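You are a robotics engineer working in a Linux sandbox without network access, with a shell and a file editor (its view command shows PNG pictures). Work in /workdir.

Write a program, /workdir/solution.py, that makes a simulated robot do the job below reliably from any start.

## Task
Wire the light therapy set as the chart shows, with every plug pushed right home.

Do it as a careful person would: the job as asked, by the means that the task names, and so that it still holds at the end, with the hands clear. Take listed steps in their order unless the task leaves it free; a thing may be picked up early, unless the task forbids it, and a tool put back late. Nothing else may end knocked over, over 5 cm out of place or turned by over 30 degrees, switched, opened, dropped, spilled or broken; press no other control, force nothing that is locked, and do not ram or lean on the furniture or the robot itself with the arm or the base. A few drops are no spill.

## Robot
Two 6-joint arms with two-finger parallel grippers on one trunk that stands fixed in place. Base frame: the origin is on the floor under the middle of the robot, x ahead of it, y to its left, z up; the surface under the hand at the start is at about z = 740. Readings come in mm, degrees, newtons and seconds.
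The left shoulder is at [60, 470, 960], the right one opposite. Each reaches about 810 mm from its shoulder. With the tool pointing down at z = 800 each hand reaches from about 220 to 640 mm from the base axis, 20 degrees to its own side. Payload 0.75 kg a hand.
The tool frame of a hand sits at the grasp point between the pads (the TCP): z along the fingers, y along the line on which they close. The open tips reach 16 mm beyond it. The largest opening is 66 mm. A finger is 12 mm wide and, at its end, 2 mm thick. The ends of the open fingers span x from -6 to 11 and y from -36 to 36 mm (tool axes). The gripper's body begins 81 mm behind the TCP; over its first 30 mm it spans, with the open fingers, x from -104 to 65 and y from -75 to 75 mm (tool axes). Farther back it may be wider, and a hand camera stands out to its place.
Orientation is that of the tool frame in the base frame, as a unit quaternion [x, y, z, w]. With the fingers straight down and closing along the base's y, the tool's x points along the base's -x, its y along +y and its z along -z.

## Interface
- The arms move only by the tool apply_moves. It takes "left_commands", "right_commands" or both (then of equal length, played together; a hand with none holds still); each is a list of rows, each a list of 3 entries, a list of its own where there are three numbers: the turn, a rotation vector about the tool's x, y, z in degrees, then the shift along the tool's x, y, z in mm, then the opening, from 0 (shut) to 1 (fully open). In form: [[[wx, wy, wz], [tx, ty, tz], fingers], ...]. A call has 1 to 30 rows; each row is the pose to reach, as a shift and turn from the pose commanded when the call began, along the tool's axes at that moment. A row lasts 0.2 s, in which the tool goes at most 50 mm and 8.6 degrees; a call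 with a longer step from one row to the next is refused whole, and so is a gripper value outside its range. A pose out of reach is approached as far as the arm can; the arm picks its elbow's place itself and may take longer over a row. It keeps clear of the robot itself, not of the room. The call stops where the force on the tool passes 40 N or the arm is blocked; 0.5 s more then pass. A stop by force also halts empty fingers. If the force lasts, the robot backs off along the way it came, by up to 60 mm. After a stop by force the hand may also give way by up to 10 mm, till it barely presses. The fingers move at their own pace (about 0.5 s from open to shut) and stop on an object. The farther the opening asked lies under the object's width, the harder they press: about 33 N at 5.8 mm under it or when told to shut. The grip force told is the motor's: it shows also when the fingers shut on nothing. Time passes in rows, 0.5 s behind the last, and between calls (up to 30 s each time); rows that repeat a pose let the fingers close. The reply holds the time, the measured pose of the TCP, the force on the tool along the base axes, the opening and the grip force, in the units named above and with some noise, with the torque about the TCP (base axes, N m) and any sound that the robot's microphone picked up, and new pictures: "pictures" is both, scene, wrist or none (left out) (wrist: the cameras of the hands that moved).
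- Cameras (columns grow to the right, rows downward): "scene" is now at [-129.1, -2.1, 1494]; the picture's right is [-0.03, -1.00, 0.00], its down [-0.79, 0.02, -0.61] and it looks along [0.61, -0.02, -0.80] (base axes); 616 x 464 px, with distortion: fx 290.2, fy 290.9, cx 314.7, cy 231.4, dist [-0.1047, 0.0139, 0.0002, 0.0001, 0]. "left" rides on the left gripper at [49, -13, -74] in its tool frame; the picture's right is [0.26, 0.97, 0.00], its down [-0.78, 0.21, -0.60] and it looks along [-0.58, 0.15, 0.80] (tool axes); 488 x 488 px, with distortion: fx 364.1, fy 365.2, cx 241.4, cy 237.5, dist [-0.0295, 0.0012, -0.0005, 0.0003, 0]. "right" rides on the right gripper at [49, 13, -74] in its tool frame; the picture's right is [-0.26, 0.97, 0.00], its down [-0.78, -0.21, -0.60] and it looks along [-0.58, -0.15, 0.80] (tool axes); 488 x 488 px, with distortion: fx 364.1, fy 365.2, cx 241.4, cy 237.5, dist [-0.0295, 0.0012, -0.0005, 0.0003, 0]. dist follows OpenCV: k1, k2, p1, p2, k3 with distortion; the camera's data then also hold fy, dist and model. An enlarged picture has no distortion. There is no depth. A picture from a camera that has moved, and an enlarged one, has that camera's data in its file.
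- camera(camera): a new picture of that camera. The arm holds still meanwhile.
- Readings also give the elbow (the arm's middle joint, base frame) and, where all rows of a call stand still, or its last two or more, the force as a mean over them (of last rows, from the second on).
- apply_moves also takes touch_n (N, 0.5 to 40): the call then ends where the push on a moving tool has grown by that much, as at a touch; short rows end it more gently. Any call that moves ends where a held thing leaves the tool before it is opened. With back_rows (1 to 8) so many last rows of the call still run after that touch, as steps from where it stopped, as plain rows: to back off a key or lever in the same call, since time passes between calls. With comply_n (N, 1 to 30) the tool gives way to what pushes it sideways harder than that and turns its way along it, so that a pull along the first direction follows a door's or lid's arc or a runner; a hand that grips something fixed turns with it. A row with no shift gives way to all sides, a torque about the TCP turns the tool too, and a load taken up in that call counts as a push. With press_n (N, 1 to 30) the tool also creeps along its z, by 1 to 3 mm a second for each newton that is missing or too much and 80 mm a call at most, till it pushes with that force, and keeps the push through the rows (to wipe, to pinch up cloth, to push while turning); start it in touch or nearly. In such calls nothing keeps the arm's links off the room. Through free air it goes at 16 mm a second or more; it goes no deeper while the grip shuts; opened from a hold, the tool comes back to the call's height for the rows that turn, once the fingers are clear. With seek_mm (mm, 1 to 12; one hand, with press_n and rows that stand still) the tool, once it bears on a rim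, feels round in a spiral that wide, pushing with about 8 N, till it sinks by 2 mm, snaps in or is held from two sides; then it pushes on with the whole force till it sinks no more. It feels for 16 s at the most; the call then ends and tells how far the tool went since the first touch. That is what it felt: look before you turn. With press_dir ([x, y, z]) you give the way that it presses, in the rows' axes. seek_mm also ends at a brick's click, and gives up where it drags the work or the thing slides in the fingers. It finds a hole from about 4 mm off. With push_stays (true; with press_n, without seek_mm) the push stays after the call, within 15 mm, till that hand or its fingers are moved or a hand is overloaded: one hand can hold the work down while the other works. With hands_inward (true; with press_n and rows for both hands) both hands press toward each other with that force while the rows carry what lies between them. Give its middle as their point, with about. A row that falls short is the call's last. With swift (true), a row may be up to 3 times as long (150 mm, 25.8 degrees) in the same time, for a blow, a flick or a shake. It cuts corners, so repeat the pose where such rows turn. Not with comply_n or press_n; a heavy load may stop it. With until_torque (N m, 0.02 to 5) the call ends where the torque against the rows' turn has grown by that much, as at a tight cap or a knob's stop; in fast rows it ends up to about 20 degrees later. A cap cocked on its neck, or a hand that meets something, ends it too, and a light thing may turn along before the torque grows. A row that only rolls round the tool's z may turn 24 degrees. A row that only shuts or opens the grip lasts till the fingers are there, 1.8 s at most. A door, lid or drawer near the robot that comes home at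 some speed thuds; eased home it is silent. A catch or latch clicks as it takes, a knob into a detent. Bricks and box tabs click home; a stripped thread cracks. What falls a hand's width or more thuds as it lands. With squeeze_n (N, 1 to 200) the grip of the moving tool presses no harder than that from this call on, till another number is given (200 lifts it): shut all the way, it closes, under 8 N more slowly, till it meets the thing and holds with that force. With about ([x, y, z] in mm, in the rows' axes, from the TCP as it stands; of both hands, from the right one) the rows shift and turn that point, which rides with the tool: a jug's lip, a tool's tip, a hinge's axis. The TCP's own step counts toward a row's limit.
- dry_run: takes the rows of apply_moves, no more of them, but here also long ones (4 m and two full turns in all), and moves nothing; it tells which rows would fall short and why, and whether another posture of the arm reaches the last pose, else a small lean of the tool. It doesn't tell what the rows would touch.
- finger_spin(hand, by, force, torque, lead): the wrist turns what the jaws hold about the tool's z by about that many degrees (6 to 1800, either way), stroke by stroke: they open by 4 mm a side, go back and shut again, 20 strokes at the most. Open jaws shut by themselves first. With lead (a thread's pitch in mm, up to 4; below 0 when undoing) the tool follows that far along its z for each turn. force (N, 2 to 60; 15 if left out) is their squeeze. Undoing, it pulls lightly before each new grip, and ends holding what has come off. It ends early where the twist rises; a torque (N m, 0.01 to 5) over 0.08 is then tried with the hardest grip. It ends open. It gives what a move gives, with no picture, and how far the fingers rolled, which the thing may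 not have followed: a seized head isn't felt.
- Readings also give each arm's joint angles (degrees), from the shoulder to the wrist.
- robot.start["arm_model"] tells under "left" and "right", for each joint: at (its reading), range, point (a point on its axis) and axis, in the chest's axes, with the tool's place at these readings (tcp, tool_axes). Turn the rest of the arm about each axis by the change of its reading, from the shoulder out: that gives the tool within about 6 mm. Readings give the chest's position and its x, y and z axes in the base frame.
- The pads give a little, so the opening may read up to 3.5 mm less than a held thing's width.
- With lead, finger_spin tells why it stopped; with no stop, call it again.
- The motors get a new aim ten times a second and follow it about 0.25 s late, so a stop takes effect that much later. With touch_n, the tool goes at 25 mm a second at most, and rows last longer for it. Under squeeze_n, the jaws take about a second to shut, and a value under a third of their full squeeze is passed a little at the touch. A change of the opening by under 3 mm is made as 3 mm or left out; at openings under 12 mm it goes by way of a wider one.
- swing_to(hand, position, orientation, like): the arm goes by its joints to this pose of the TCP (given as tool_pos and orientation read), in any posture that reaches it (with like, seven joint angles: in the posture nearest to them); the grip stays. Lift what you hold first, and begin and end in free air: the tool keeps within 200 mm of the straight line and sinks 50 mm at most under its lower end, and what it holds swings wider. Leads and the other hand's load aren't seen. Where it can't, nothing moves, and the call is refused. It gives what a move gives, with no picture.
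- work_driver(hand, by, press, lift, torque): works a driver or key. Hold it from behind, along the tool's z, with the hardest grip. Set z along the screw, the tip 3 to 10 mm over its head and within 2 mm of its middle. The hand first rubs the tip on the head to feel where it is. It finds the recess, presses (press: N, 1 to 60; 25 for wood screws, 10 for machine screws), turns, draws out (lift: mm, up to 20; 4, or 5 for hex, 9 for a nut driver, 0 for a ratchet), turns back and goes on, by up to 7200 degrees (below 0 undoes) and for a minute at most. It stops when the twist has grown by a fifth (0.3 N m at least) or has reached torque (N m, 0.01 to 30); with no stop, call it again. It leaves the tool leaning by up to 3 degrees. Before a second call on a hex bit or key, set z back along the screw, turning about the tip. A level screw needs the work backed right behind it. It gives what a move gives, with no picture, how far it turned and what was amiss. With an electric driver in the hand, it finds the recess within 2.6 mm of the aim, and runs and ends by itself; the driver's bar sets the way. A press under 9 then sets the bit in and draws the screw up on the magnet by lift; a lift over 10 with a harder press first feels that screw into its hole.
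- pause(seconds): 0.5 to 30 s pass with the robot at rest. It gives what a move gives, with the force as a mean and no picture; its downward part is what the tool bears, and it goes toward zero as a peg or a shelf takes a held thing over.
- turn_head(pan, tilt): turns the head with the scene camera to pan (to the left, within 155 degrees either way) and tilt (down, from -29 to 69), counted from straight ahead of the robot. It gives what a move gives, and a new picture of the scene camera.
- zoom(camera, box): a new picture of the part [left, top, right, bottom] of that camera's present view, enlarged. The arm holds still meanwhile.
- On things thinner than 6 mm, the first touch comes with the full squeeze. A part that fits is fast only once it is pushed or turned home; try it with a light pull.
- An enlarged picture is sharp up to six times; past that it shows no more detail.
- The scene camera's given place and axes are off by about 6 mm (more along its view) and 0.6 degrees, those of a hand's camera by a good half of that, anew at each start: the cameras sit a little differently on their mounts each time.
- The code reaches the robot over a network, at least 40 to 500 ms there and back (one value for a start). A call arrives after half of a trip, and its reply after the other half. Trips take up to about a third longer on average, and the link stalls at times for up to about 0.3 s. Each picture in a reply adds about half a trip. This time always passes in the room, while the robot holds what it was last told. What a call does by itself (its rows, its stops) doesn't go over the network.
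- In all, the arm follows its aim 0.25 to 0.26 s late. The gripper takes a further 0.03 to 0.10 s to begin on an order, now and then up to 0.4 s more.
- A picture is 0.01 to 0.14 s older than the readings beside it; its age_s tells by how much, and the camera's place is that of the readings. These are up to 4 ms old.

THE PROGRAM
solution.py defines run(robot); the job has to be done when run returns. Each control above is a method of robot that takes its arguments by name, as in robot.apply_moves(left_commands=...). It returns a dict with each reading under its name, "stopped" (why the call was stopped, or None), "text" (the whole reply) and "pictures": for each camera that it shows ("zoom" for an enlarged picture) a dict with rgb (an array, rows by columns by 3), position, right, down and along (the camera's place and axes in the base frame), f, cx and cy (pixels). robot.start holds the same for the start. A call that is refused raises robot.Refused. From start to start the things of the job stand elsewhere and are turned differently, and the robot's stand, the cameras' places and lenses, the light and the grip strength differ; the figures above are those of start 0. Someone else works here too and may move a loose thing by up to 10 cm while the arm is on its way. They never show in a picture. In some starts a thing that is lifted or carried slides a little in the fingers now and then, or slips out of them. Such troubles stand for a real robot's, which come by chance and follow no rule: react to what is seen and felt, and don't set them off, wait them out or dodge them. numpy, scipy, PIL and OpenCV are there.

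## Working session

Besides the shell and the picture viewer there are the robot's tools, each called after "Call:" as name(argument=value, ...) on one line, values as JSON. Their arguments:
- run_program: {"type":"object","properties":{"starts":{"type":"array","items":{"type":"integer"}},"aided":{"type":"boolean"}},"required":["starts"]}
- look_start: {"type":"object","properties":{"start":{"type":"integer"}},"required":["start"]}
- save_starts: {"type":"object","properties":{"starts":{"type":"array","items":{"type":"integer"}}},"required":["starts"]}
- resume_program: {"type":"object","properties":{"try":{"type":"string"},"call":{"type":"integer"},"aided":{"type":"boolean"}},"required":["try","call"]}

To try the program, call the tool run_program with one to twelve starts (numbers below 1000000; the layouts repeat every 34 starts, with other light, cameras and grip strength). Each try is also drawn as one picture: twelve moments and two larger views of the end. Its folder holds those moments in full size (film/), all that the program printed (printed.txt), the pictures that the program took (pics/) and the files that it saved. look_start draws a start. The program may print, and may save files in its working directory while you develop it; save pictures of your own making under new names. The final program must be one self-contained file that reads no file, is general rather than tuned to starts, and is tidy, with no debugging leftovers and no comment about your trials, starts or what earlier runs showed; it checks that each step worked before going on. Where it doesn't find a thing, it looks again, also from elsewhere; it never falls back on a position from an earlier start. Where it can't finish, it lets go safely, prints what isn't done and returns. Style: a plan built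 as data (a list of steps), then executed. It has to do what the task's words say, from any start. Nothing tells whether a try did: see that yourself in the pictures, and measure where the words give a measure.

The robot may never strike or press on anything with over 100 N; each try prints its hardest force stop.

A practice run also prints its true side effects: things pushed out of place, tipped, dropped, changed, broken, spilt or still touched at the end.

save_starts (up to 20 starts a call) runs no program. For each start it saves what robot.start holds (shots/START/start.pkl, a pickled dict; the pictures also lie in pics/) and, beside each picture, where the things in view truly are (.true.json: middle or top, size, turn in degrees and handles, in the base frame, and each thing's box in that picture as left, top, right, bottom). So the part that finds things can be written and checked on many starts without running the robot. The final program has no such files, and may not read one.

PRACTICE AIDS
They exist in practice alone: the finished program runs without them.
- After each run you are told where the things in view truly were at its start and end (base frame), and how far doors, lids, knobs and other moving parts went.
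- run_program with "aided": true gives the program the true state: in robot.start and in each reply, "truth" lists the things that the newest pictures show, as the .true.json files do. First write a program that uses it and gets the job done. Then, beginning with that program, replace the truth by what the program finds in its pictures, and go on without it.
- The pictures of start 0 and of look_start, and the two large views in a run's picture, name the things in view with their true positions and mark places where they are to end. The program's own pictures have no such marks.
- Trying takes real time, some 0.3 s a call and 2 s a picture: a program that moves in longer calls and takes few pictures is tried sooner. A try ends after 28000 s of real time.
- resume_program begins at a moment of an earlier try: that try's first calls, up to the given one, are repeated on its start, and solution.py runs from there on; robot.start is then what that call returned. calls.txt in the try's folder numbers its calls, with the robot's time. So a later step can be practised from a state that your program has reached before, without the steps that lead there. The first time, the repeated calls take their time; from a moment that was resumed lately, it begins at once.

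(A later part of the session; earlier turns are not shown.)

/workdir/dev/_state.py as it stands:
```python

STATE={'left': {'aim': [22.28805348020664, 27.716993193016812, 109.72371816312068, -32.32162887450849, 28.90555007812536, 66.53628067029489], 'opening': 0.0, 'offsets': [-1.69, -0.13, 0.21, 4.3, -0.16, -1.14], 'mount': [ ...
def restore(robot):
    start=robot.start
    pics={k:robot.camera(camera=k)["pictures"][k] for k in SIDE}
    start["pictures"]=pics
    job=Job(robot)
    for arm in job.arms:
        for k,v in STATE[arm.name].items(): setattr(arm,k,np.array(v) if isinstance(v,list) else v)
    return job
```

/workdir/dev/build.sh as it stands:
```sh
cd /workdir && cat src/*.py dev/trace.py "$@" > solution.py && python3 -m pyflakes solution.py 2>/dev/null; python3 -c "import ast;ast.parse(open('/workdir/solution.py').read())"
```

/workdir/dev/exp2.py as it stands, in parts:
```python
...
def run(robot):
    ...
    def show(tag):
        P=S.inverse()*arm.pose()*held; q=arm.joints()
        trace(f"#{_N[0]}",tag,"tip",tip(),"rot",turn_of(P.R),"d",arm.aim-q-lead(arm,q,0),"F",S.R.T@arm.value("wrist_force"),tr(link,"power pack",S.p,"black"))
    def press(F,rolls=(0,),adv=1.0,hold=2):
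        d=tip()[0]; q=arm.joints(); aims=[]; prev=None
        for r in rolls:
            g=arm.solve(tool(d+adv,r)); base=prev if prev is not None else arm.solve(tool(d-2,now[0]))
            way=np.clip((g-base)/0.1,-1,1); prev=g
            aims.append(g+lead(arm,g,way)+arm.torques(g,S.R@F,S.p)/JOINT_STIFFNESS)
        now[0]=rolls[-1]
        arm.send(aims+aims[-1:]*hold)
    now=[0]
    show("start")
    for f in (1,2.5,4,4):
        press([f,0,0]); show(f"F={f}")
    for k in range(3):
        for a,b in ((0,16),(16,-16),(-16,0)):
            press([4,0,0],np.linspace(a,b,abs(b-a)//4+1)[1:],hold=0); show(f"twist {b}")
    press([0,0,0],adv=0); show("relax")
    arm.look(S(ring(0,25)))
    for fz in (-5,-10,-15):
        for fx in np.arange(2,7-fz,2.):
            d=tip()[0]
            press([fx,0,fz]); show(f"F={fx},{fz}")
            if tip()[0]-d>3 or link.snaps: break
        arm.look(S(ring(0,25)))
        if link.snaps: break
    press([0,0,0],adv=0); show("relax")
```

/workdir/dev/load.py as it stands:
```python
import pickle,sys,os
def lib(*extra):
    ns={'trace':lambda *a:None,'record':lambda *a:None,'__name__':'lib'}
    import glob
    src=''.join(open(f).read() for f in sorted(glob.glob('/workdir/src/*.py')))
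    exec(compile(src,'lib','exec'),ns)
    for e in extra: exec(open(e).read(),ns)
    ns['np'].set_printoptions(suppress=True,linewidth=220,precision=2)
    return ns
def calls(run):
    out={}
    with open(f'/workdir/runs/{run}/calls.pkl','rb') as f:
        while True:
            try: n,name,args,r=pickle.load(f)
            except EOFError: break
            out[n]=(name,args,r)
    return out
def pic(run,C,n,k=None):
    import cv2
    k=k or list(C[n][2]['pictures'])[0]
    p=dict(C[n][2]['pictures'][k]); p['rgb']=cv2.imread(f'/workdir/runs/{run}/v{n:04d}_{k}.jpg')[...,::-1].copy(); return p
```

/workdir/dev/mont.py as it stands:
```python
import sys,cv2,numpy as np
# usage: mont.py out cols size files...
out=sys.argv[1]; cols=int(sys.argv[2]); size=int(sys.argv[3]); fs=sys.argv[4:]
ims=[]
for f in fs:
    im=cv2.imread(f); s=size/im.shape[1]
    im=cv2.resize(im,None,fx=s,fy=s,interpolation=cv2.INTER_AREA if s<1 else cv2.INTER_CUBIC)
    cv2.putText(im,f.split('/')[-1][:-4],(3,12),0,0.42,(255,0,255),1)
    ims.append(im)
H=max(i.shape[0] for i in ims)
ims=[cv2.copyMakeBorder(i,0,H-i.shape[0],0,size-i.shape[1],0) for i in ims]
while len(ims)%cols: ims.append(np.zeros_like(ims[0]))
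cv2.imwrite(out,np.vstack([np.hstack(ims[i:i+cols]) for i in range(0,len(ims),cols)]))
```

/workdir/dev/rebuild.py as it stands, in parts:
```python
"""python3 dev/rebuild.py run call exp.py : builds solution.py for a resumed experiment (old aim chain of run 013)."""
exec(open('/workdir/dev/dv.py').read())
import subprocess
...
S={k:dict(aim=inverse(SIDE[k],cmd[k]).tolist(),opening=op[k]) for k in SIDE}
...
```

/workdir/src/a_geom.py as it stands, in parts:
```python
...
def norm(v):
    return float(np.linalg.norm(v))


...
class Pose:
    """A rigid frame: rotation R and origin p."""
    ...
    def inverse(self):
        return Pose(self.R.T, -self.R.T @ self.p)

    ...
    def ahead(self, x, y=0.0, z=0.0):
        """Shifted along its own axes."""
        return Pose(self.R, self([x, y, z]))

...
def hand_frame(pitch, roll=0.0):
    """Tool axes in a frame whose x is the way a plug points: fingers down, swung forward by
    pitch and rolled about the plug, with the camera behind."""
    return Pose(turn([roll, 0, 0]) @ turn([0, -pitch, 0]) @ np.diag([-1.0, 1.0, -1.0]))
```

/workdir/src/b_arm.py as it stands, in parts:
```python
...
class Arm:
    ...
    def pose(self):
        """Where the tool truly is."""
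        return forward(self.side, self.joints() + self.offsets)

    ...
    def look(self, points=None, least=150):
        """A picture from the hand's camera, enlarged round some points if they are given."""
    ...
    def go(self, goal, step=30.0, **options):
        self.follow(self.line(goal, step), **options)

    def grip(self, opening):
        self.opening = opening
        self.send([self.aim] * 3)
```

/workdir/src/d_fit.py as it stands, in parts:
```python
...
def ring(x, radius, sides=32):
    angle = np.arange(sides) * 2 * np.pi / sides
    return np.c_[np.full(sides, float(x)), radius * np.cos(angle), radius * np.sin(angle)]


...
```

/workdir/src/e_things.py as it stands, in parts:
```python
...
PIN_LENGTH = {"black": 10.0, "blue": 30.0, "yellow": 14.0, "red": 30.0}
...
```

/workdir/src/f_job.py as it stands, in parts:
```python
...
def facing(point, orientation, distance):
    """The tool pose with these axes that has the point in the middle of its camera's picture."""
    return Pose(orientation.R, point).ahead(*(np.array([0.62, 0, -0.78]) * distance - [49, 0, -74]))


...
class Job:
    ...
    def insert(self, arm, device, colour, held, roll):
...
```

```bash
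cd /workdir && cut -c1-230 runs/014_start12/trace.txt | sed 's/ plug//; s/power //'
```

```text
#0 start tip [ 2.98 -0.17 -0.75] rot [-0.22 -0.28 -0.  ] d [-0.78  0.35 -0.22  0.85  0.12 -0.91] F [-5.77  4.78  2.7 ] [('black', [495, 354, 771]), ('pack', [563, 379, 771])]
#1 F=1 tip [ 3.7  -0.96 -1.23] rot [-0.13  0.07  0.34] d [-0.62  0.36 -0.36  0.01  0.09 -0.77] F [-8.95  6.54  3.3 ] [('black', [495, 353, 771]), ('pack', [563, 379, 771])]
#2 F=2.5 tip [ 3.98 -0.8  -1.77] rot [ 0.07  0.39 -0.  ] d [-0.86  0.26 -0.36 -0.78 -0.28  0.22] F [-9.87  5.82  5.3 ] [('black', [496, 353, 770]), ('pack', [563, 379, 771])]
#3 F=4 tip [ 4.   -0.77 -1.87] rot [ 0.22  0.37 -0.21] d [-1.21  0.21 -0.52 -0.82 -0.46  0.28] F [-12.8    7.69   3.6 ] [('black', [496, 354, 770]), ('pack', [563, 379, 771])]
#4 F=4 tip [ 4.   -0.77 -1.87] rot [ 0.22  0.37 -0.21] d [-1.22  0.21 -0.52 -0.81 -0.46  0.27] F [-13.57   7.34   3.9 ] [('black', [496, 353, 770]), ('pack', [563, 379, 771])]
#5 twist 16 tip [ 5.19  0.03 -1.63] rot [15.81  0.25 -0.11] d [-0.35  0.41 -0.7  -1.28  0.15  0.68] F [-10.18   8.08   2.  ] [('black', [497, 355, 770]), ('pack', [563, 379, 771])]
#6 twist -16 tip [ 7.55  1.09 -2.08] rot [-15.72   0.14   0.17] d [-0.97 -1.15  0.44  0.75 -1.11 -0.93] F [-0.15 -3.48 -3.6 ] [('black', [498, 356, 770]), ('pack', [563, 379, 771])]
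#7 twist 0 tip [ 7.55  0.44 -2.05] rot [0.14 0.12 0.03] d [-0.58  0.3  -0.87 -0.5  -0.13  0.02] F [-13.77   9.35   6.1 ] [('black', [498, 356, 770]), ('pack', [563, 379, 771])]
#8 twist 16 tip [ 7.8  -0.02 -1.95] rot [16.11  0.45  0.14] d [-0.5   0.23 -0.42 -1.45 -0.43  0.59] F [-12.91   9.34   4.  ] [('black', [499, 356, 770]), ('pack', [563, 379, 771])]
#9 twist -16 tip [ 8.81  0.87 -2.17] rot [-15.52   0.61  -0.09] d [-0.98 -1.09  0.57 -0.08 -1.79  0.1 ] F [-3.27 -1.53  0.4 ] [('black', [499, 356, 770]), ('pack', [563, 379, 771])]
#10 twist 0 tip [ 8.62  0.32 -1.91] rot [0.14 0.48 0.11] d [-0.51  0.29 -0.62 -1.34 -0.5   0.8 ] F [-12.98   9.15   4.9 ] [('black', [499, 356, 770]), ('pack', [563, 379, 771])]
#11 twist 16 tip [ 8.24  0.04 -2.15] rot [15.99  0.23  0.02] d [-0.57  0.38 -0.83 -1.12 -0.02  0.23] F [-12.02   9.43   4.  ] [('black', [499, 356, 770]), ('pack', [563, 379, 771])]
#12 twist -16 tip [ 9.82  0.95 -2.13] rot [-15.59   0.25   0.05] d [-1.04 -1.11  0.43  0.9  -1.3  -1.01] F [-2.33 -1.89 -1.3 ] [('black', [500, 356, 770]), ('pack', [563, 379, 771])]
#13 twist 0 tip [10.05  0.34 -2.3 ] rot [0.11 0.24 0.13] d [-0.54  0.22 -0.72 -0.76 -0.24  0.21] F [-12.19   9.82   6.  ] [('black', [501, 356, 770]), ('pack', [563, 379, 771])]
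#14 relax tip [10.06  0.31 -2.19] rot [0.35 0.35 0.14] d [-0.31  0.21 -0.04 -0.1  -0.3  -0.09] F [-5.74  4.02  2.4 ] [('black', [501, 356, 770]), ('pack', [563, 379, 771])]
#16 F=2.0,-5 tip [10.16  0.28 -2.33] rot [0.38 0.45 0.03] d [-0.76  0.71  0.02 -0.22 -0.29  0.1 ] F [-10.73   7.22   8.6 ] [('black', [501, 356, 770]), ('pack', [563, 379, 771])]
#17 F=4.0,-5 tip [10.2   0.38 -2.42] rot [0.38 0.45 0.03] d [-1.16  0.65 -0.17 -0.45 -0.46  0.07] F [-13.     7.98   9.3 ] [('black', [501, 356, 770]), ('pack', [563, 379, 771])]
#18 F=6.0,-5 tip [10.34  0.31 -2.55] rot [ 0.3   0.57 -0.1 ] d [-1.48  0.59 -0.3  -1.06 -0.59  0.57] F [-13.45   5.69   9.3 ] [('black', [501, 356, 770]), ('pack', [563, 379, 771])]
#19 F=8.0,-5 tip [10.36  0.39 -2.54] rot [0.47 0.45 0.16] d [-2.04  0.47 -0.4  -0.83 -1.   -0.18] F [-14.56   3.65   8.4 ] [('black', [501, 356, 770]), ('pack', [563, 379, 771])]
#20 F=10.0,-5 tip [10.67  0.55 -2.38] rot [ 0.52  0.54 -0.07] d [-2.34  0.43 -0.5  -1.37 -1.25  0.41] F [-20.55   8.41   7.  ] [('black', [501, 357, 770]), ('pack', [563, 379, 771])]
#22 F=2.0,-10 tip [11.07  0.48 -3.78] rot [0.49 0.78 0.27] d [-0.68  0.9   0.72 -0.43 -0.43  0.41] F [-8.94  5.46 11.1 ] [('black', [501, 357, 769]), ('pack', [563, 379, 771])]
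#23 F=4.0,-10 tip [11.12  0.53 -3.87] rot [0.51 0.77 0.16] d [-1.11  0.88  0.46 -0.63 -0.55  0.44] F [-12.38   6.25  11.8 ] [('black', [501, 357, 769]), ('pack', [563, 379, 771])]
#24 F=6.0,-10 tip [11.16  0.51 -4.09] rot [0.43 0.89 0.03] d [-1.43  0.81  0.3  -1.22 -0.66  0.9 ] F [-12.29   2.57  12.1 ] [('black', [501, 357, 769]), ('pack', [563, 379, 771])]
#25 F=8.0,-10 tip [11.26  0.55 -4.16] rot [0.53 0.77 0.05] d [-1.91  0.72  0.12 -1.1  -0.87  0.52] F [-14.9    5.28  11.8 ] [('black', [501, 357, 769]), ('pack', [563, 379, 771])]
#26 F=10.0,-10 tip [11.26  0.55 -4.16] rot [0.53 0.77 0.05] d [-2.33  0.67 -0.05 -1.34 -1.06  0.5 ] F [-15.14   1.3   10.5 ] [('black', [501, 357, 769]), ('pack', [563, 379, 771])]
#27 F=12.0,-10 tip [11.01  0.39 -4.35] rot [ 0.55  0.76 -0.06] d [-2.76  0.6  -0.25 -1.55 -1.2   0.53] F [-15.18   0.36  12.5 ] [('black', [501, 357, 769]), ('pack', [563, 379, 771])]
#28 F=14.0,-10 tip [11.03  0.4  -4.36] rot [ 0.7   0.76 -0.29] d [-3.16  0.5  -0.34 -1.76 -1.47  0.77] F [-21.2    4.49   9.4 ] [('black', [501, 357, 769]), ('pack', [563, 379, 771])]
#29 F=16.0,-10 tip [11.4   0.46 -4.4 ] rot [ 0.55  0.64 -0.17] d [-3.53  0.45 -0.57 -1.86 -1.46  0.49] F [-20.33   3.4    9.2 ] [('black', [502, 357, 769]), ('pack', [564, 380, 771])]
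#31 F=2.0,-15 tip [11.53  0.21 -4.7 ] rot [ 0.56  0.64 -0.17] d [-0.73  1.34  0.86  0.23  0.14  0.4 ] F [-8.2   4.86 15.2 ] [('black', [502, 357, 768]), ('pack', [564, 380, 771])]
#32 F=4.0,-15 tip [11.63  0.34 -5.  ] rot [ 0.56  0.87 -0.06] d [-1.08  1.21  0.86 -0.48 -0.26  0.78] F [-6.97  0.53 14.4 ] [('black', [502, 357, 768]), ('pack', [564, 380, 771])]
#33 F=6.0,-15 tip [11.66  0.43 -4.99] rot [ 0.56  0.87 -0.06] d [-1.48  1.16  0.67 -0.72 -0.45  0.76] F [-8.89  0.84 14.7 ] [('black', [502, 357, 768]), ('pack', [564, 380, 771])]
#34 F=8.0,-15 tip [11.67  0.36 -5.  ] rot [ 0.58  0.88 -0.19] d [-1.88  1.11  0.5  -1.03 -0.62  0.94] F [-12.45   1.88  13.1 ] [('black', [502, 357, 768]), ('pack', [564, 380, 771])]
#35 F=10.0,-15 tip [11.78  0.49 -5.05] rot [0.53 0.76 0.05] d [-2.32  1.03  0.31 -0.98 -0.75  0.39] F [-15.53   3.92  13.5 ] [('black', [502, 357, 768]), ('pack', [564, 380, 771])]
#36 F=12.0,-15 tip [11.75  0.57 -5.17] rot [0.63 0.76 0.18] d [-2.8   0.93  0.19 -1.09 -1.09  0.11] F [-17.     2.87  15.9 ] [('black', [502, 357, 768]), ('pack', [564, 380, 771])]
#37 F=14.0,-15 tip [11.83  0.61 -5.21] rot [ 0.65  0.63 -0.04] d [-3.2   0.89 -0.08 -1.09 -1.1   0.09] F [-15.35  -0.65  14.3 ] [('black', [502, 357, 768]), ('pack', [564, 380, 771])]
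#38 F=16.0,-15 tip [11.93  0.56 -5.36] rot [ 0.68  0.76 -0.17] d [-3.56  0.8  -0.16 -1.63 -1.37  0.53] F [-20.35   3.62  14.3 ] [('black', [502, 357, 768]), ('pack', [564, 380, 771])]
#39 F=18.0,-15 tip [11.93  0.56 -5.36] rot [ 0.68  0.76 -0.17] d [-3.97  0.75 -0.34 -1.87 -1.56  0.51] F [-22.81   1.68  14.6 ] [('black', [502, 357, 768]), ('pack', [564, 380, 771])]
#40 F=20.0,-15 tip [13.4   0.74 -5.28] rot [ 0.54  0.4  -0.28] d [-4.27  0.67 -0.6  -1.58 -1.3   0.17] F [-21.06  -0.17  12.8 ] [('black', [503, 358, 768]), ('pack', [565, 380, 771])]
#42 relax tip [13.25  0.46 -5.04] rot [ 0.53  0.52 -0.17] d [-0.26 -0.19  0.02 -0.1  -0.14  0.24] F [-7.21  3.83  3.6 ] [('black', [503, 357, 768]), ('pack', [565, 380, 771])]
```

```bash
cd /workdir && python3 dev/mont.py dev/m.png 4 380 runs/014_start12/v0015_zoom.jpg runs/014_start12/v0021_zoom.jpg runs/014_start12/v0030_zoom.jpg runs/014_start12/v0041_zoom.jpg && sed -n '122,145p' runs/014_start12/calls.txt; ls runs/014_start12/film
```

```text
122 187.7 s apply_moves
123 188.8 s apply_moves
124 189.1 s camera
125 189.5 s camera
126 191.0 s apply_moves
127 192.4 s apply_moves
128 193.7 s apply_moves
129 195.1 s apply_moves
130 196.7 s apply_moves
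131 199.1 s apply_moves
132 200.6 s apply_moves
133 202.2 s apply_moves
134 204.6 s apply_moves
135 206.2 s apply_moves
136 207.9 s apply_moves
137 210.3 s apply_moves
138 211.8 s apply_moves
139 213.2 s apply_moves
140 213.5 s zoom
141 215.0 s apply_moves
142 216.3 s apply_moves
143 217.7 s apply_moves
144 219.2 s apply_moves
145 220.6 s apply_moves
00_0s.png
01_26s.png
02_44s.png
03_65s.png
04_82s.png
05_102s.png
06_115s.png
07_135s.png
08_159s.png
09_188s.png
10_222s.png
11_248s.png
```

View /workdir/dev/m.png

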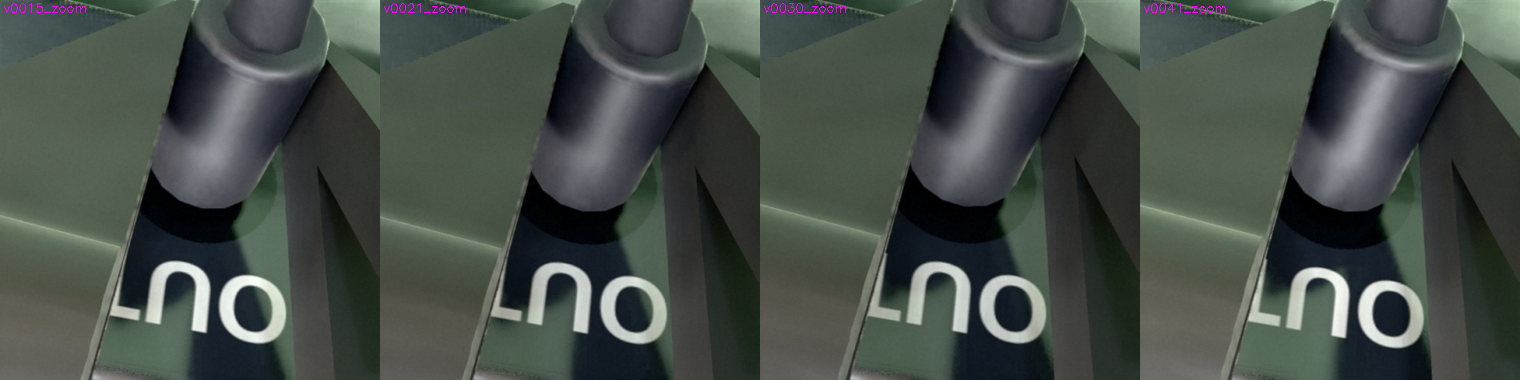

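```bash
cd /workdir && python3 - <<'EOF'
s=open('dev/exp2.py').read()
i=s.index('    show("start")')
s=s[:i]+'''    show("start")
    for f in (1,3):
        press([f,0,0]); show(f"F={f}")
    for F in ([4,0,0],[4,0,0],[5.5,0,0],[5.5,0,0],[7,0,-2],[8.5,0,-4],[10,0,-6],[12,0,-8],[14,0,-10],[16,0,-12]):
        for a,b in ((0,16),(16,-16),(-16,0)):
            press(F,np.linspace(a,b,abs(b-a)//4+1)[1:],hold=0); show(f"twist {F} {b}")
            if link.snaps: break
        if link.snaps: break
    press([0,0,0],adv=0,rolls=(now[0],)); show("relax")
    arm.look(S(ring(0,25)))
    arm.grip(34)
    arm.go(arm.pose().ahead(0,0,-50),10)
    for pitch in (-20,-33):
        arm.opening=66
        arm.go(facing(S.p,S*hand_frame(pitch),190))
        arm.look(S(ring(0,25))); show("look")
'''
open('dev/exp3.py','w').write(s)
EOF
python3 dev/rebuild.py 013_start12 123 dev/exp3.py
```

```text
(no output)
```

Call:
resume_program(try="013_start12", call=123, aided=true)

```text
start 12: the program ran to its end; ended at 223 s after 23 calls; force stops 0; side effects: none; picture: runs/015_start12/film.png
truly, at the start (base frame, mm): red lead middle [314.0, 183.0, 752.0]; red plug middle [294.0, 39.0, 756.0], turned -55.0 degrees; red plug middle [335.0, 40.0, 756.0], turned -5.0 degrees; yellow lead middle [316.0, -204.0, 752.0]; yellow plug middle [294.0, -69.0, 756.0], turned -174.0 degrees; yellow plug middle [336.0, -68.0, 756.0], turned -166.0 degrees; black lead middle [398.0, 184.0, 752.0]; black plug middle [377.0, 50.0, 756.0], turned -30.0 degrees; black plug middle [419.0, 51.0, 756.0], turned -92.0 degrees; blue lead middle [400.0, -204.0, 752.0]; blue plug middle [378.0, -60.0, 756.0], turned -5.0 degrees; blue plug middle [420.0, -60.0, 756.0], turned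 -172.0 degrees; lead board middle [357.0, -10.0, 744.0], turned -90.0 degrees; blue light panel middle [560.0, 218.0, 813.0], turned -71.0 degrees; red light panel middle [567.0, -214.0, 813.0], turned -91.0 degrees; light controller middle [590.0, 0.0, 782.0], turned -90.0 degrees
truly, at the end (base frame, mm): red lead middle [314.0, 183.0, 752.0]; red plug middle [294.0, 39.0, 756.0], turned -71.0 degrees; red plug middle [336.0, 40.0, 756.0], turned -12.0 degrees; yellow lead middle [317.0, -204.0, 752.0]; yellow plug middle [294.0, -69.0, 756.0], turned -169.0 degrees; yellow plug middle [336.0, -69.0, 756.0], turned -162.0 degrees; black lead middle [471.0, 236.0, 761.0]; black plug middle [532.0, 86.0, 770.0], turned -59.0 degrees; black plug middle [503.0, 357.0, 770.0], turned -70.0 degrees; blue lead middle [400.0, -204.0, 752.0]; blue plug middle [378.0, -60.0, 756.0], turned -9.0 degrees; blue plug middle [420.0, -60.0, 756.0], turned -166.0 degrees; power pack middle [563.0, 379.0, 771.0], turned -70.0 degrees; blue light panel middle [560.0, 218.0, 813.0], turned -71.0 degrees; light controller middle [600.0, 1.0, 782.0], turned -95.0 degrees; lead board middle [357.0, -10.0, 744.0], turned -90.0 degrees
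```

```bash
cd /workdir && grep -v leads runs/015_start12/trace.txt | cut -c1-230 | sed 's/ plug//; s/power //'; python3 dev/mont.py dev/m.png 3 380 runs/015_start12/v00*_zoom.jpg
```

```text
#0 start tip [ 2.98 -0.17 -0.75] rot [-0.22 -0.28 -0.  ] d [-0.78  0.35 -0.22  0.85  0.12 -0.91] F [-5.77  4.78  2.7 ] [('black', [495, 354, 771]), ('pack', [563, 379, 771])]
#1 F=1 tip [ 3.64 -0.83 -1.23] rot [-0.13  0.07  0.34] d [-0.62  0.38 -0.4   0.02  0.11 -0.77] F [-9.3   5.92  2.7 ] [('black', [495, 353, 771]), ('pack', [563, 379, 771])]
#2 F=3 tip [ 3.98 -0.68 -1.68] rot [0.18 0.38 0.02] d [-0.99  0.22 -0.35 -0.75 -0.47  0.14] F [-9.35  4.66  5.5 ] [('black', [496, 353, 771]), ('pack', [563, 379, 771])]
#3 twist [4, 0, 0] 16 tip [ 4.84 -0.02 -1.74] rot [16.12  0.22  0.05] d [-0.5   0.24 -0.49 -1.14 -0.27  0.41] F [-11.06   8.31   2.2 ] [('black', [496, 355, 770]), ('pack', [563, 379, 771])]
#4 twist [4, 0, 0] -16 tip [ 7.3   1.01 -2.13] rot [-15.55   0.25  -0.06] d [-0.94 -1.18  0.59  0.67 -1.38 -0.58] F [-0.56 -2.57 -4.6 ] [('black', [498, 356, 770]), ('pack', [563, 379, 771])]
#5 twist [4, 0, 0] 0 tip [ 7.2   0.55 -1.94] rot [0.03 0.13 0.02] d [-0.53  0.37 -0.97 -0.6   0.01  0.13] F [-12.2    8.96   4.9 ] [('black', [498, 356, 770]), ('pack', [563, 379, 771])]
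#6 twist [4, 0, 0] 16 tip [ 7.22  0.2  -1.98] rot [16.1   0.32  0.28] d [-0.55  0.26 -0.55 -1.26 -0.36  0.23] F [-11.98   8.98   3.4 ] [('black', [499, 356, 770]), ('pack', [563, 379, 771])]
#7 twist [4, 0, 0] -16 tip [ 8.29  1.06 -2.17] rot [-15.48   0.25   0.18] d [-1.15 -1.08  0.38  1.78 -1.35 -2.06] F [-0.9  -3.19 -3.7 ] [('black', [499, 356, 770]), ('pack', [563, 379, 771])]
#8 twist [4, 0, 0] 0 tip [ 8.2   0.27 -1.94] rot [0.33 0.22 0.28] d [-0.69  0.21 -0.61 -0.56 -0.6  -0.15] F [-11.91   8.32   4.8 ] [('black', [499, 356, 770]), ('pack', [563, 379, 771])]
#9 twist [5.5, 0, 0] 16 tip [ 8.33 -0.05 -2.16] rot [16.14  0.2  -0.19] d [-0.87  0.26 -0.83 -1.33 -0.22  0.44] F [-13.86   9.38   4.2 ] [('black', [499, 356, 770]), ('pack', [563, 379, 771])]
#10 twist [5.5, 0, 0] -16 tip [ 9.44  1.1  -2.28] rot [-15.66   0.25  -0.19] d [-1.28 -1.12  0.12 -0.02 -1.38  0.1 ] F [-1.14 -3.53 -2.3 ] [('black', [500, 356, 770]), ('pack', [563, 379, 771])]
#11 twist [5.5, 0, 0] 0 tip [ 9.71  0.43 -2.07] rot [-0.1   0.02 -0.12] d [-0.78  0.33 -1.18 -0.68  0.15  0.15] F [-12.81   7.37   2.6 ] [('black', [500, 357, 770]), ('pack', [563, 379, 771])]
#12 twist [5.5, 0, 0] 16 tip [10.24  0.21 -1.9 ] rot [16.08  0.32  0.26] d [-0.8   0.2  -0.58 -1.57 -0.48  0.32] F [-14.76   9.83   3.3 ] [('black', [501, 357, 770]), ('pack', [563, 379, 771])]
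  #13 apply_moves None ['heard: snap']
#13 twist [5.5, 0, 0] -16 tip [12.47  0.79 -2.15] rot [-15.6    0.13  -0.07] d [-1.32 -1.23  0.35  0.85 -1.46 -0.85] F [-3.45 -2.85 -2.2 ] [('black', [503, 357, 770]), ('pack', [563, 379, 771])]
#14 relax tip [12.36  0.5  -2.19] rot [-15.87   0.27   0.24] d [-0.27  0.29 -0.28  0.3   0.02 -0.61] F [-9.35  6.05  5.2 ] [('black', [503, 357, 770]), ('pack', [563, 379, 771])]
#19 look tip [-26.26  -0.75  58.01] rot [ 0.44 40.88  0.14] d [-0.44  0.32  0.11 -0.05  0.07 -0.44] F [-8.83  5.74  0.6 ] [('black', [503, 357, 770]), ('pack', [563, 379, 771])]
#21 look tip [-9.48  2.37 64.4 ] rot [ 0.18 53.36  0.09] d [-0.25  0.89 -0.7   0.04  0.59 -0.1 ] F [-12.83   6.2    0.5 ] [('black', [503, 357, 770]), ('pack', [563, 379, 771])]
```

View /workdir/dev/m.png

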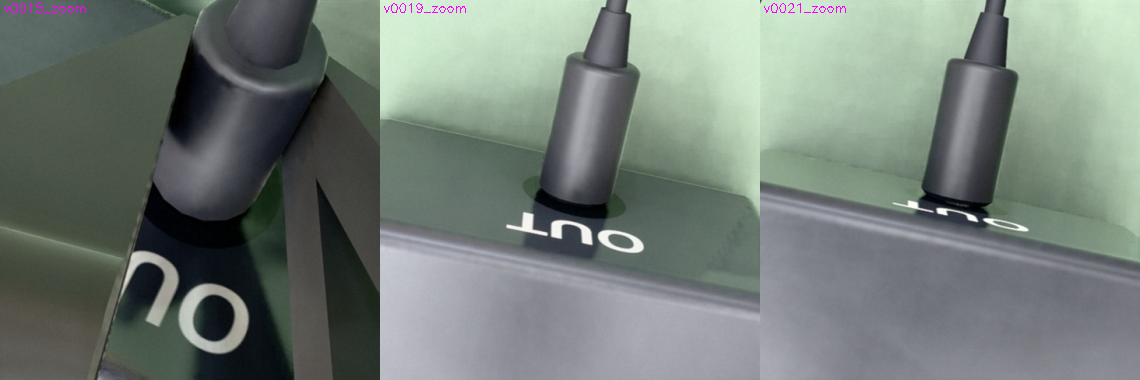

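```bash
cd /workdir
cat > dev/t20.py <<'EOF'
exec(open('/workdir/dev/dv.py').read())
run=sys.argv[1]; C=calls(run); last={}
for n in sorted(C):
    r=C[n][2]
    for col in PIN_LENGTH:
        P=[[int(v) for v in t['centre']] for t in r.get('truth',[]) if t['name']==col+' plug']
        if P and (col not in last or any(min(norm(np.subtract(p,o)) for o in last[col])>12 for p in P)):
            print(n,C[n][0],col,P); last[col]=P if len(P)==2 else P+last.get(col,[])[:2]
EOF
python3 dev/t20.py 013_start12; ls runs/013_start12/v*_zoom.jpg | head -0; python3 - <<'EOF'
import sys; sys.path.insert(0,'/workdir/dev')
from load import *
C=calls('013_start12'); print([n for n in C if C[n][0]=='zoom' and C[n][1]['camera']=='scene'])
EOF
```

```text
1 turn_head black [[377, 50, 756], [419, 51, 756]]
1 turn_head blue [[378, -60, 756], [420, -60, 756]]
1 turn_head yellow [[294, -69, 756], [336, -68, 756]]
1 turn_head red [[294, 39, 756], [335, 40, 756]]
60 apply_moves black [[377, 52, 797], [420, 51, 756]]
61 apply_moves black [[449, 80, 808], [422, 47, 757]]
62 apply_moves black [[463, 80, 776], [422, 47, 757]]
64 apply_moves black [[477, 80, 769], [422, 47, 757]]
67 apply_moves black [[492, 79, 770], [425, 44, 757]]
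70 apply_moves black [[506, 79, 770], [432, 36, 757]]
91 apply_moves black [[520, 80, 769], [438, 30, 757]]
93 apply_moves black [[532, 84, 769], [439, 29, 757]]
112 apply_moves black [[532, 84, 770], [438, 31, 796]]
113 apply_moves black [[532, 85, 770], [444, 332, 815]]
114 apply_moves black [[532, 85, 770], [454, 340, 777]]
116 apply_moves black [[532, 85, 770], [467, 343, 771]]
120 apply_moves black [[532, 85, 770], [485, 351, 771]]
129 apply_moves black [[532, 85, 770], [497, 356, 770]]
135 apply_moves black [[532, 85, 770], [507, 363, 771]]
156 apply_moves blue [[378, -60, 756], [418, -62, 796]]
157 apply_moves blue [[372, -8, 757], [455, 43, 810]]
158 apply_moves blue [[372, -8, 757], [466, 41, 775]]
160 apply_moves blue [[372, -7, 757], [481, 38, 769]]
163 apply_moves blue [[372, -7, 757], [495, 35, 769]]
165 apply_moves blue [[343, 32, 756], [504, 36, 769]]
168 apply_moves blue [[343, 32, 756], [517, 35, 770]]
177 apply_moves blue [[343, 32, 756], [530, 33, 770]]
211 apply_moves red [[277, 40, 757], [307, 39, 757]]
212 apply_moves blue [[347, 33, 788], [537, 33, 770]]
213 apply_moves blue [[366, 136, 795], [537, 33, 770]]
214 apply_moves blue [[370, 134, 765], [537, 33, 770]]
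232 apply_moves blue [[365, 137, 796], [537, 33, 770]]
233 apply_moves blue [[430, 176, 805], [537, 33, 770]]
233 apply_moves yellow [[294, -69, 757], [333, -56, 757]]
234 apply_moves blue [[446, 178, 778], [537, 33, 770]]
236 apply_moves blue [[461, 182, 770], [537, 33, 770]]
239 apply_moves blue [[474, 189, 770], [537, 33, 770]]
242 apply_moves blue [[488, 194, 770], [537, 33, 770]]
249 apply_moves blue [[500, 198, 769], [537, 33, 770]]
258 apply_moves blue [[516, 207, 770], [537, 33, 770]]
258 apply_moves red [[277, 40, 757], [316, 51, 757]]
259 apply_moves blue [[526, 214, 770], [537, 33, 770]]
279 apply_moves red [[277, 40, 757], [324, 58, 800]]
280 apply_moves red [[225, 114, 547], [447, -62, 805]]
281 apply_moves red [[200, 93, 547], [459, -63, 775]]
282 zoom red [[249, 101, 545], [459, -63, 775]]
283 apply_moves red [[226, 88, 544], [473, -65, 769]]
284 apply_moves red [[191, 78, 549], [481, -67, 767]]
285 zoom red [[229, 104, 545], [481, -67, 767]]
286 apply_moves red [[193, 81, 550], [489, -67, 770]]
287 apply_moves red [[224, 103, 547], [493, -69, 769]]
288 apply_moves red [[212, 87, 549], [498, -68, 770]]
299 apply_moves red [[209, 86, 555], [511, -70, 770]]
312 apply_moves red [[207, 80, 563], [524, -72, 770]]
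319 apply_moves black [[553, 97, 770], [513, 365, 770]]
319 apply_moves blue [[526, 214, 770], [560, 44, 770]]
319 apply_moves red [[204, 66, 577], [548, -59, 770]]
345 apply_moves yellow [[294, -69, 757], [333, -57, 800]]
346 apply_moves yellow [[250, -17, 749], [479, -3, 805]]
347 apply_moves yellow [[251, -17, 749], [494, -4, 775]]
349 apply_moves yellow [[250, -17, 749], [510, -6, 769]]
352 apply_moves yellow [[250, -17, 749], [525, -5, 770]]
355 apply_moves yellow [[250, -17, 749], [539, -6, 770]]
374 apply_moves yellow [[250, -17, 749], [551, -7, 770]]
395 apply_moves yellow [[250, -17, 791], [552, -7, 770]]
396 apply_moves yellow [[458, -338, 810], [552, -7, 770]]
397 apply_moves yellow [[473, -337, 777], [552, -7, 770]]
399 apply_moves yellow [[490, -339, 771], [552, -7, 770]]
402 apply_moves yellow [[503, -340, 770], [552, -7, 770]]
405 apply_moves yellow [[518, -340, 770], [552, -7, 770]]
413 apply_moves yellow [[530, -339, 770], [552, -7, 770]]
[4, 5, 48, 49, 100, 101, 144, 145, 187, 188, 200, 201, 220, 221, 267, 268, 327, 328, 329, 330, 331, 332, 333, 334, 383, 384, 421, 422]
```

```bash
cd /workdir && python3 - <<'EOF'
import cv2,numpy as np
ims=[]
for a in (48,100,144,187,220,267,327,383):
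    l=cv2.imread(f'runs/013_start12/v{a:04d}_zoom.jpg'); r=cv2.imread(f'runs/013_start12/v{a+1:04d}_zoom.jpg')
    w=l.shape[1]; k=w/308
    im=np.hstack([l[:,int(80*k):int(278*k)], r[:,int(30*k):int(230*k)]])[int(40*k):]
    cv2.putText(im,str(a),(5,20),0,.7,(255,0,255),2); ims.append(im)
cv2.imwrite('dev/m.png',np.vstack([np.hstack(ims[i:i+2]) for i in range(0,8,2)])); print(im.shape)
EOF
```

```text
(382, 796, 3)
```

View /workdir/dev/m.png

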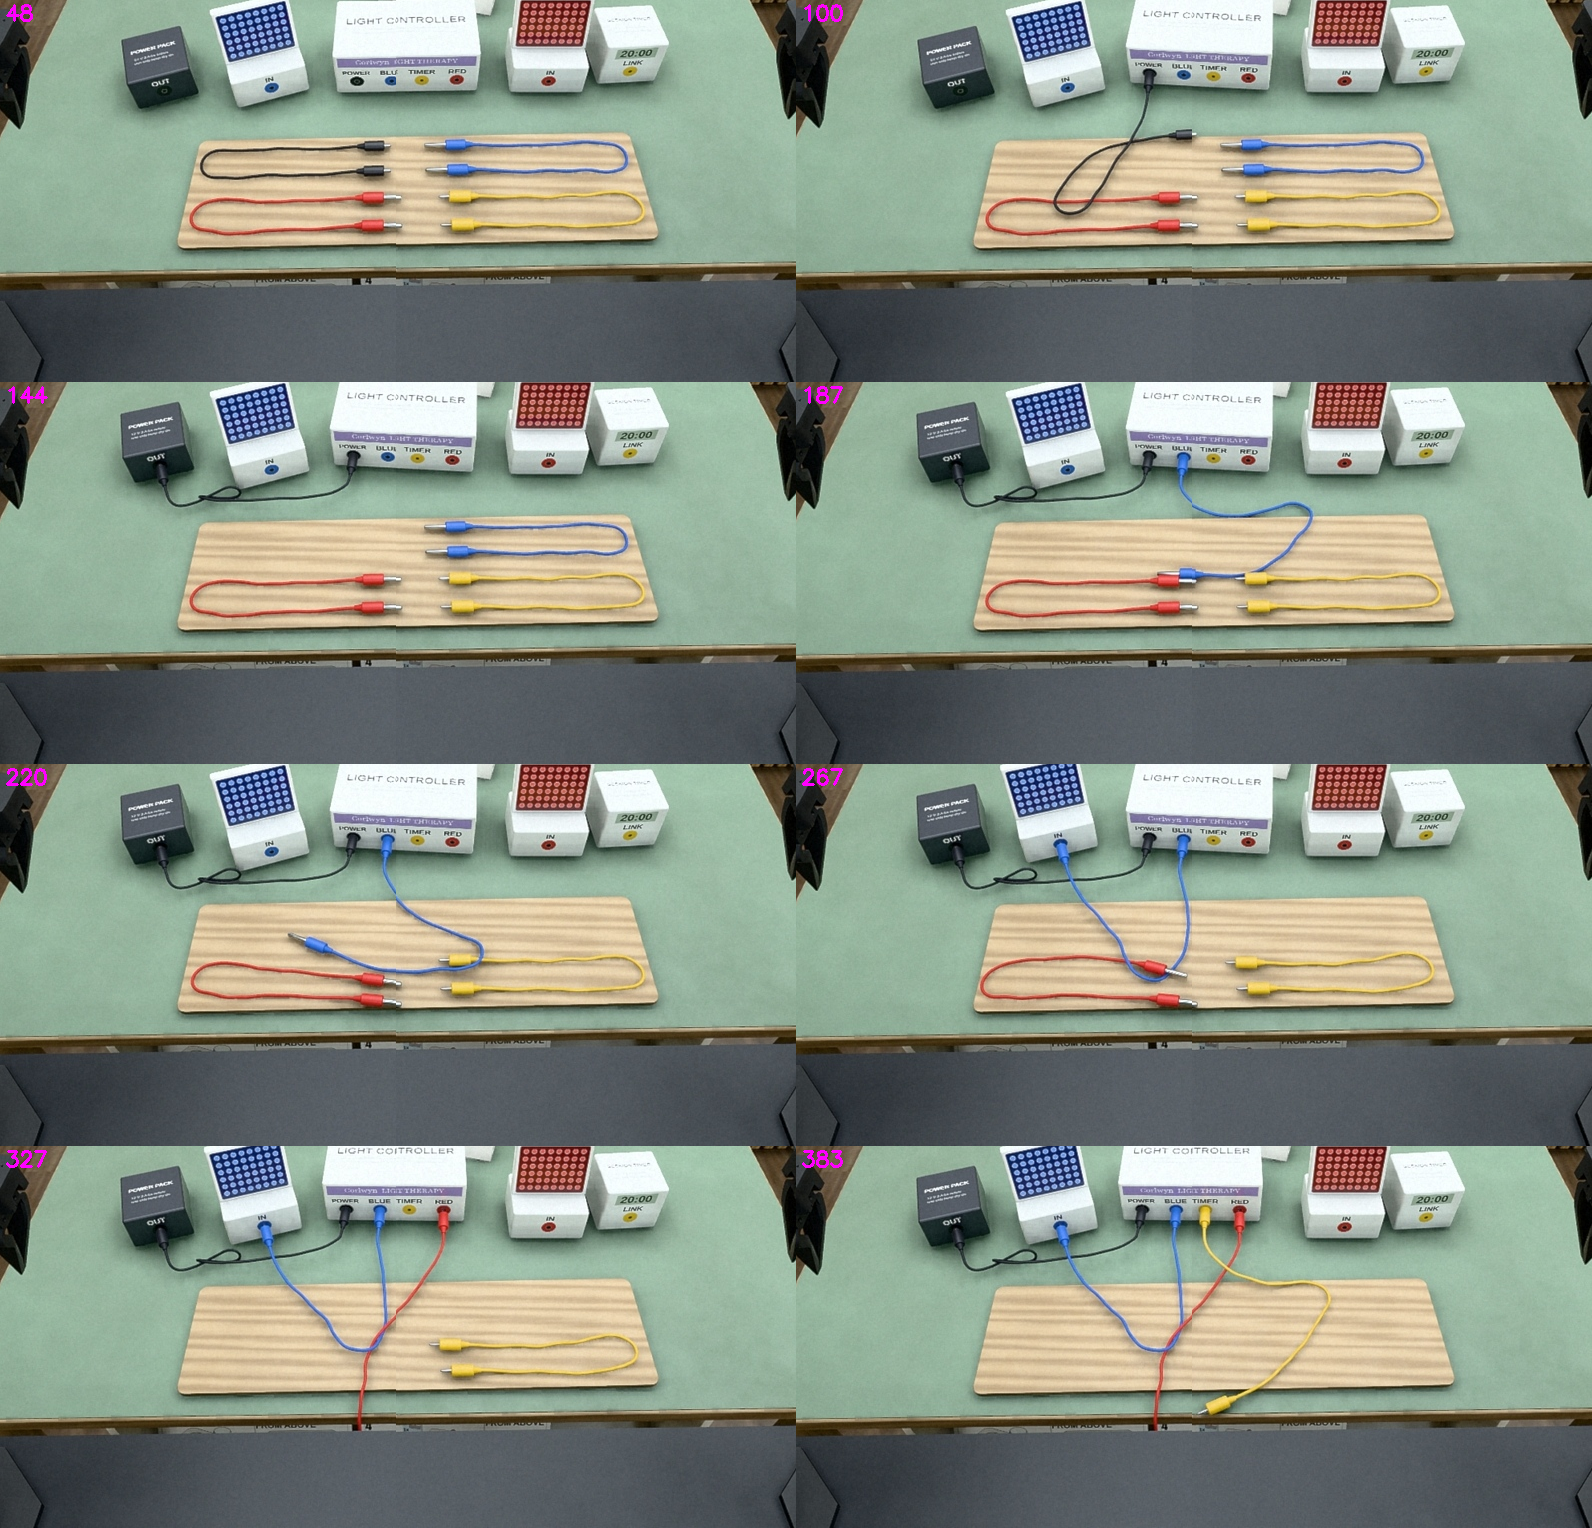

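```bash
cd /workdir
sed -i 's/^    for (n,c,q,w,m),ee in list.*$/    E=np.array([np.r_[forward(s,x[2]+ee).p-forward(s,x[2]).p,turn_of(forward(s,x[2]+ee).R@forward(s,x[2]).R.T)] for x,ee in zip(d,e)]); m=ok[:,:3].all(1)\&ok[:,4]; print("cart rms",E[m].std(0),m.sum()); print(np.c_[[x[0] for x in d],E][m][-22:])/' dev/t19.py && python3 dev/t19.py 013_start12 | grep -A23 "cart rms" | head -50; python3 - <<'EOF'
exec(open('/workdir/dev/dv.py').read())
C=calls('013_start12')
for n in range(160,172):
    r=C[n][2]
    if 'right_tool_pos' in r:
        P=Pose(Rotation.from_quat(r['right_orientation']).as_matrix(),r['right_tool_pos']); print(n,r['right_orientation'],inverse(-1,P)-r['right_joint angles'])
print(C[170][2]['text'])
EOF
```

```text
cart rms [0.86 1.   0.94 0.17 0.16 0.17] 49
[[199.     1.91  -0.08   0.55  -0.02  -0.09   0.06]
 [202.    -0.54   0.96   0.53  -0.01   0.18   0.06]
 [213.    -0.17  -0.76   0.52   0.03   0.1   -0.22]
 [219.    -0.64  -0.17   1.77  -0.32   0.11   0.11]
 [222.     0.22  -1.44   0.12  -0.09   0.13   0.12]
 [224.     1.01  -0.43  -0.61  -0.1    0.29   0.2 ]
 [226.    -0.37  -2.73   1.13  -0.48   0.07  -0.14]
 [233.    -0.41   0.6   -0.19   0.18  -0.11  -0.08]
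 [234.     0.68   0.27   0.38  -0.1   -0.29  -0.02]
 [236.     1.23   1.81  -0.04   0.05  -0.12   0.05]
 [264.    -0.61   0.64  -0.81   0.07   0.03   0.14]
 [266.    -0.6    1.33   0.82   0.07  -0.12   0.15]
 [269.     2.    -2.7   -1.16   0.04  -0.05  -0.14]
 [271.    -0.43   0.14  -0.08  -0.18   0.    -0.24]
 [273.     0.82  -0.64   0.16  -0.11   0.2    0.43]
 [280.     0.04   1.51  -0.28   0.17   0.2   -0.19]
 [281.    -0.7    0.27  -0.72   0.35   0.01  -0.23]
 [283.     0.54  -0.69  -0.83   0.07  -0.17   0.17]
 [284.     0.42  -0.31   0.79   0.02   0.11  -0.04]
 [286.    -0.47  -0.64  -0.28   0.12   0.14  -0.27]
 [324.    -0.44   0.09  -2.71   0.2    0.11  -0.26]
 [326.     1.74   0.31   1.22  -0.13   0.09  -0.05]]
right 63 start [-0.002, 1.0, -0.009, -0.008] [320.2, -147.9, 1045.5]
--
cart rms [1.01 0.8  1.07 0.18 0.15 0.15] 33
[[150.    -0.42  -0.76   0.52   0.01  -0.15   0.21]
 [152.    -1.01  -0.37  -0.67  -0.05  -0.27   0.12]
 [157.    -0.58  -0.73  -0.93  -0.3    0.22  -0.06]
 [158.     0.29  -0.28   0.39  -0.21  -0.12   0.01]
 [160.    -0.1   -0.24  -0.07   0.17   0.03  -0.03]
 [184.     0.09  -0.73  -0.39  -0.3    0.16  -0.06]
 [186.     1.58   0.31  -3.36  -0.28   0.13   0.16]
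 [335.     1.2    1.59   1.68  -0.21  -0.18   0.18]
 [337.    -1.33  -0.67   0.46  -0.35  -0.11   0.06]
 [339.    -0.8   -1.06  -0.7    0.01   0.15  -0.07]
 [347.     0.63  -0.03   1.04   0.33  -0.21  -0.07]
 [349.     1.58   0.94   1.33   0.14  -0.17   0.05]
 [350.     0.63   1.03   0.58   0.08  -0.18   0.38]
 [352.     1.31  -0.58   0.43   0.22  -0.08   0.16]
 [382.     0.84  -0.4    0.3    0.1   -0.14   0.15]
 [385.     0.47  -0.34   0.09   0.03  -0.36   0.17]
 [387.    -0.01  -0.46   0.75  -0.04  -0.21  -0.02]
 [391.     0.52  -0.91  -1.68  -0.29  -0.17   0.14]
 [396.     0.65  -0.55  -0.89   0.01   0.01   0.05]
 [397.     0.58  -0.96   0.48  -0.24  -0.16   0.18]
 [418.    -0.43  -1.54   0.89  -0.17  -0.17   0.18]
 [420.    -2.05  -0.27   2.8   -0.36  -0.16  -0.08]]Traceback (most recent call last):
  File "<stdin>", line 6, in <module>
ValueError: operands could not be broadcast together with shapes (6,) (7,) 
```

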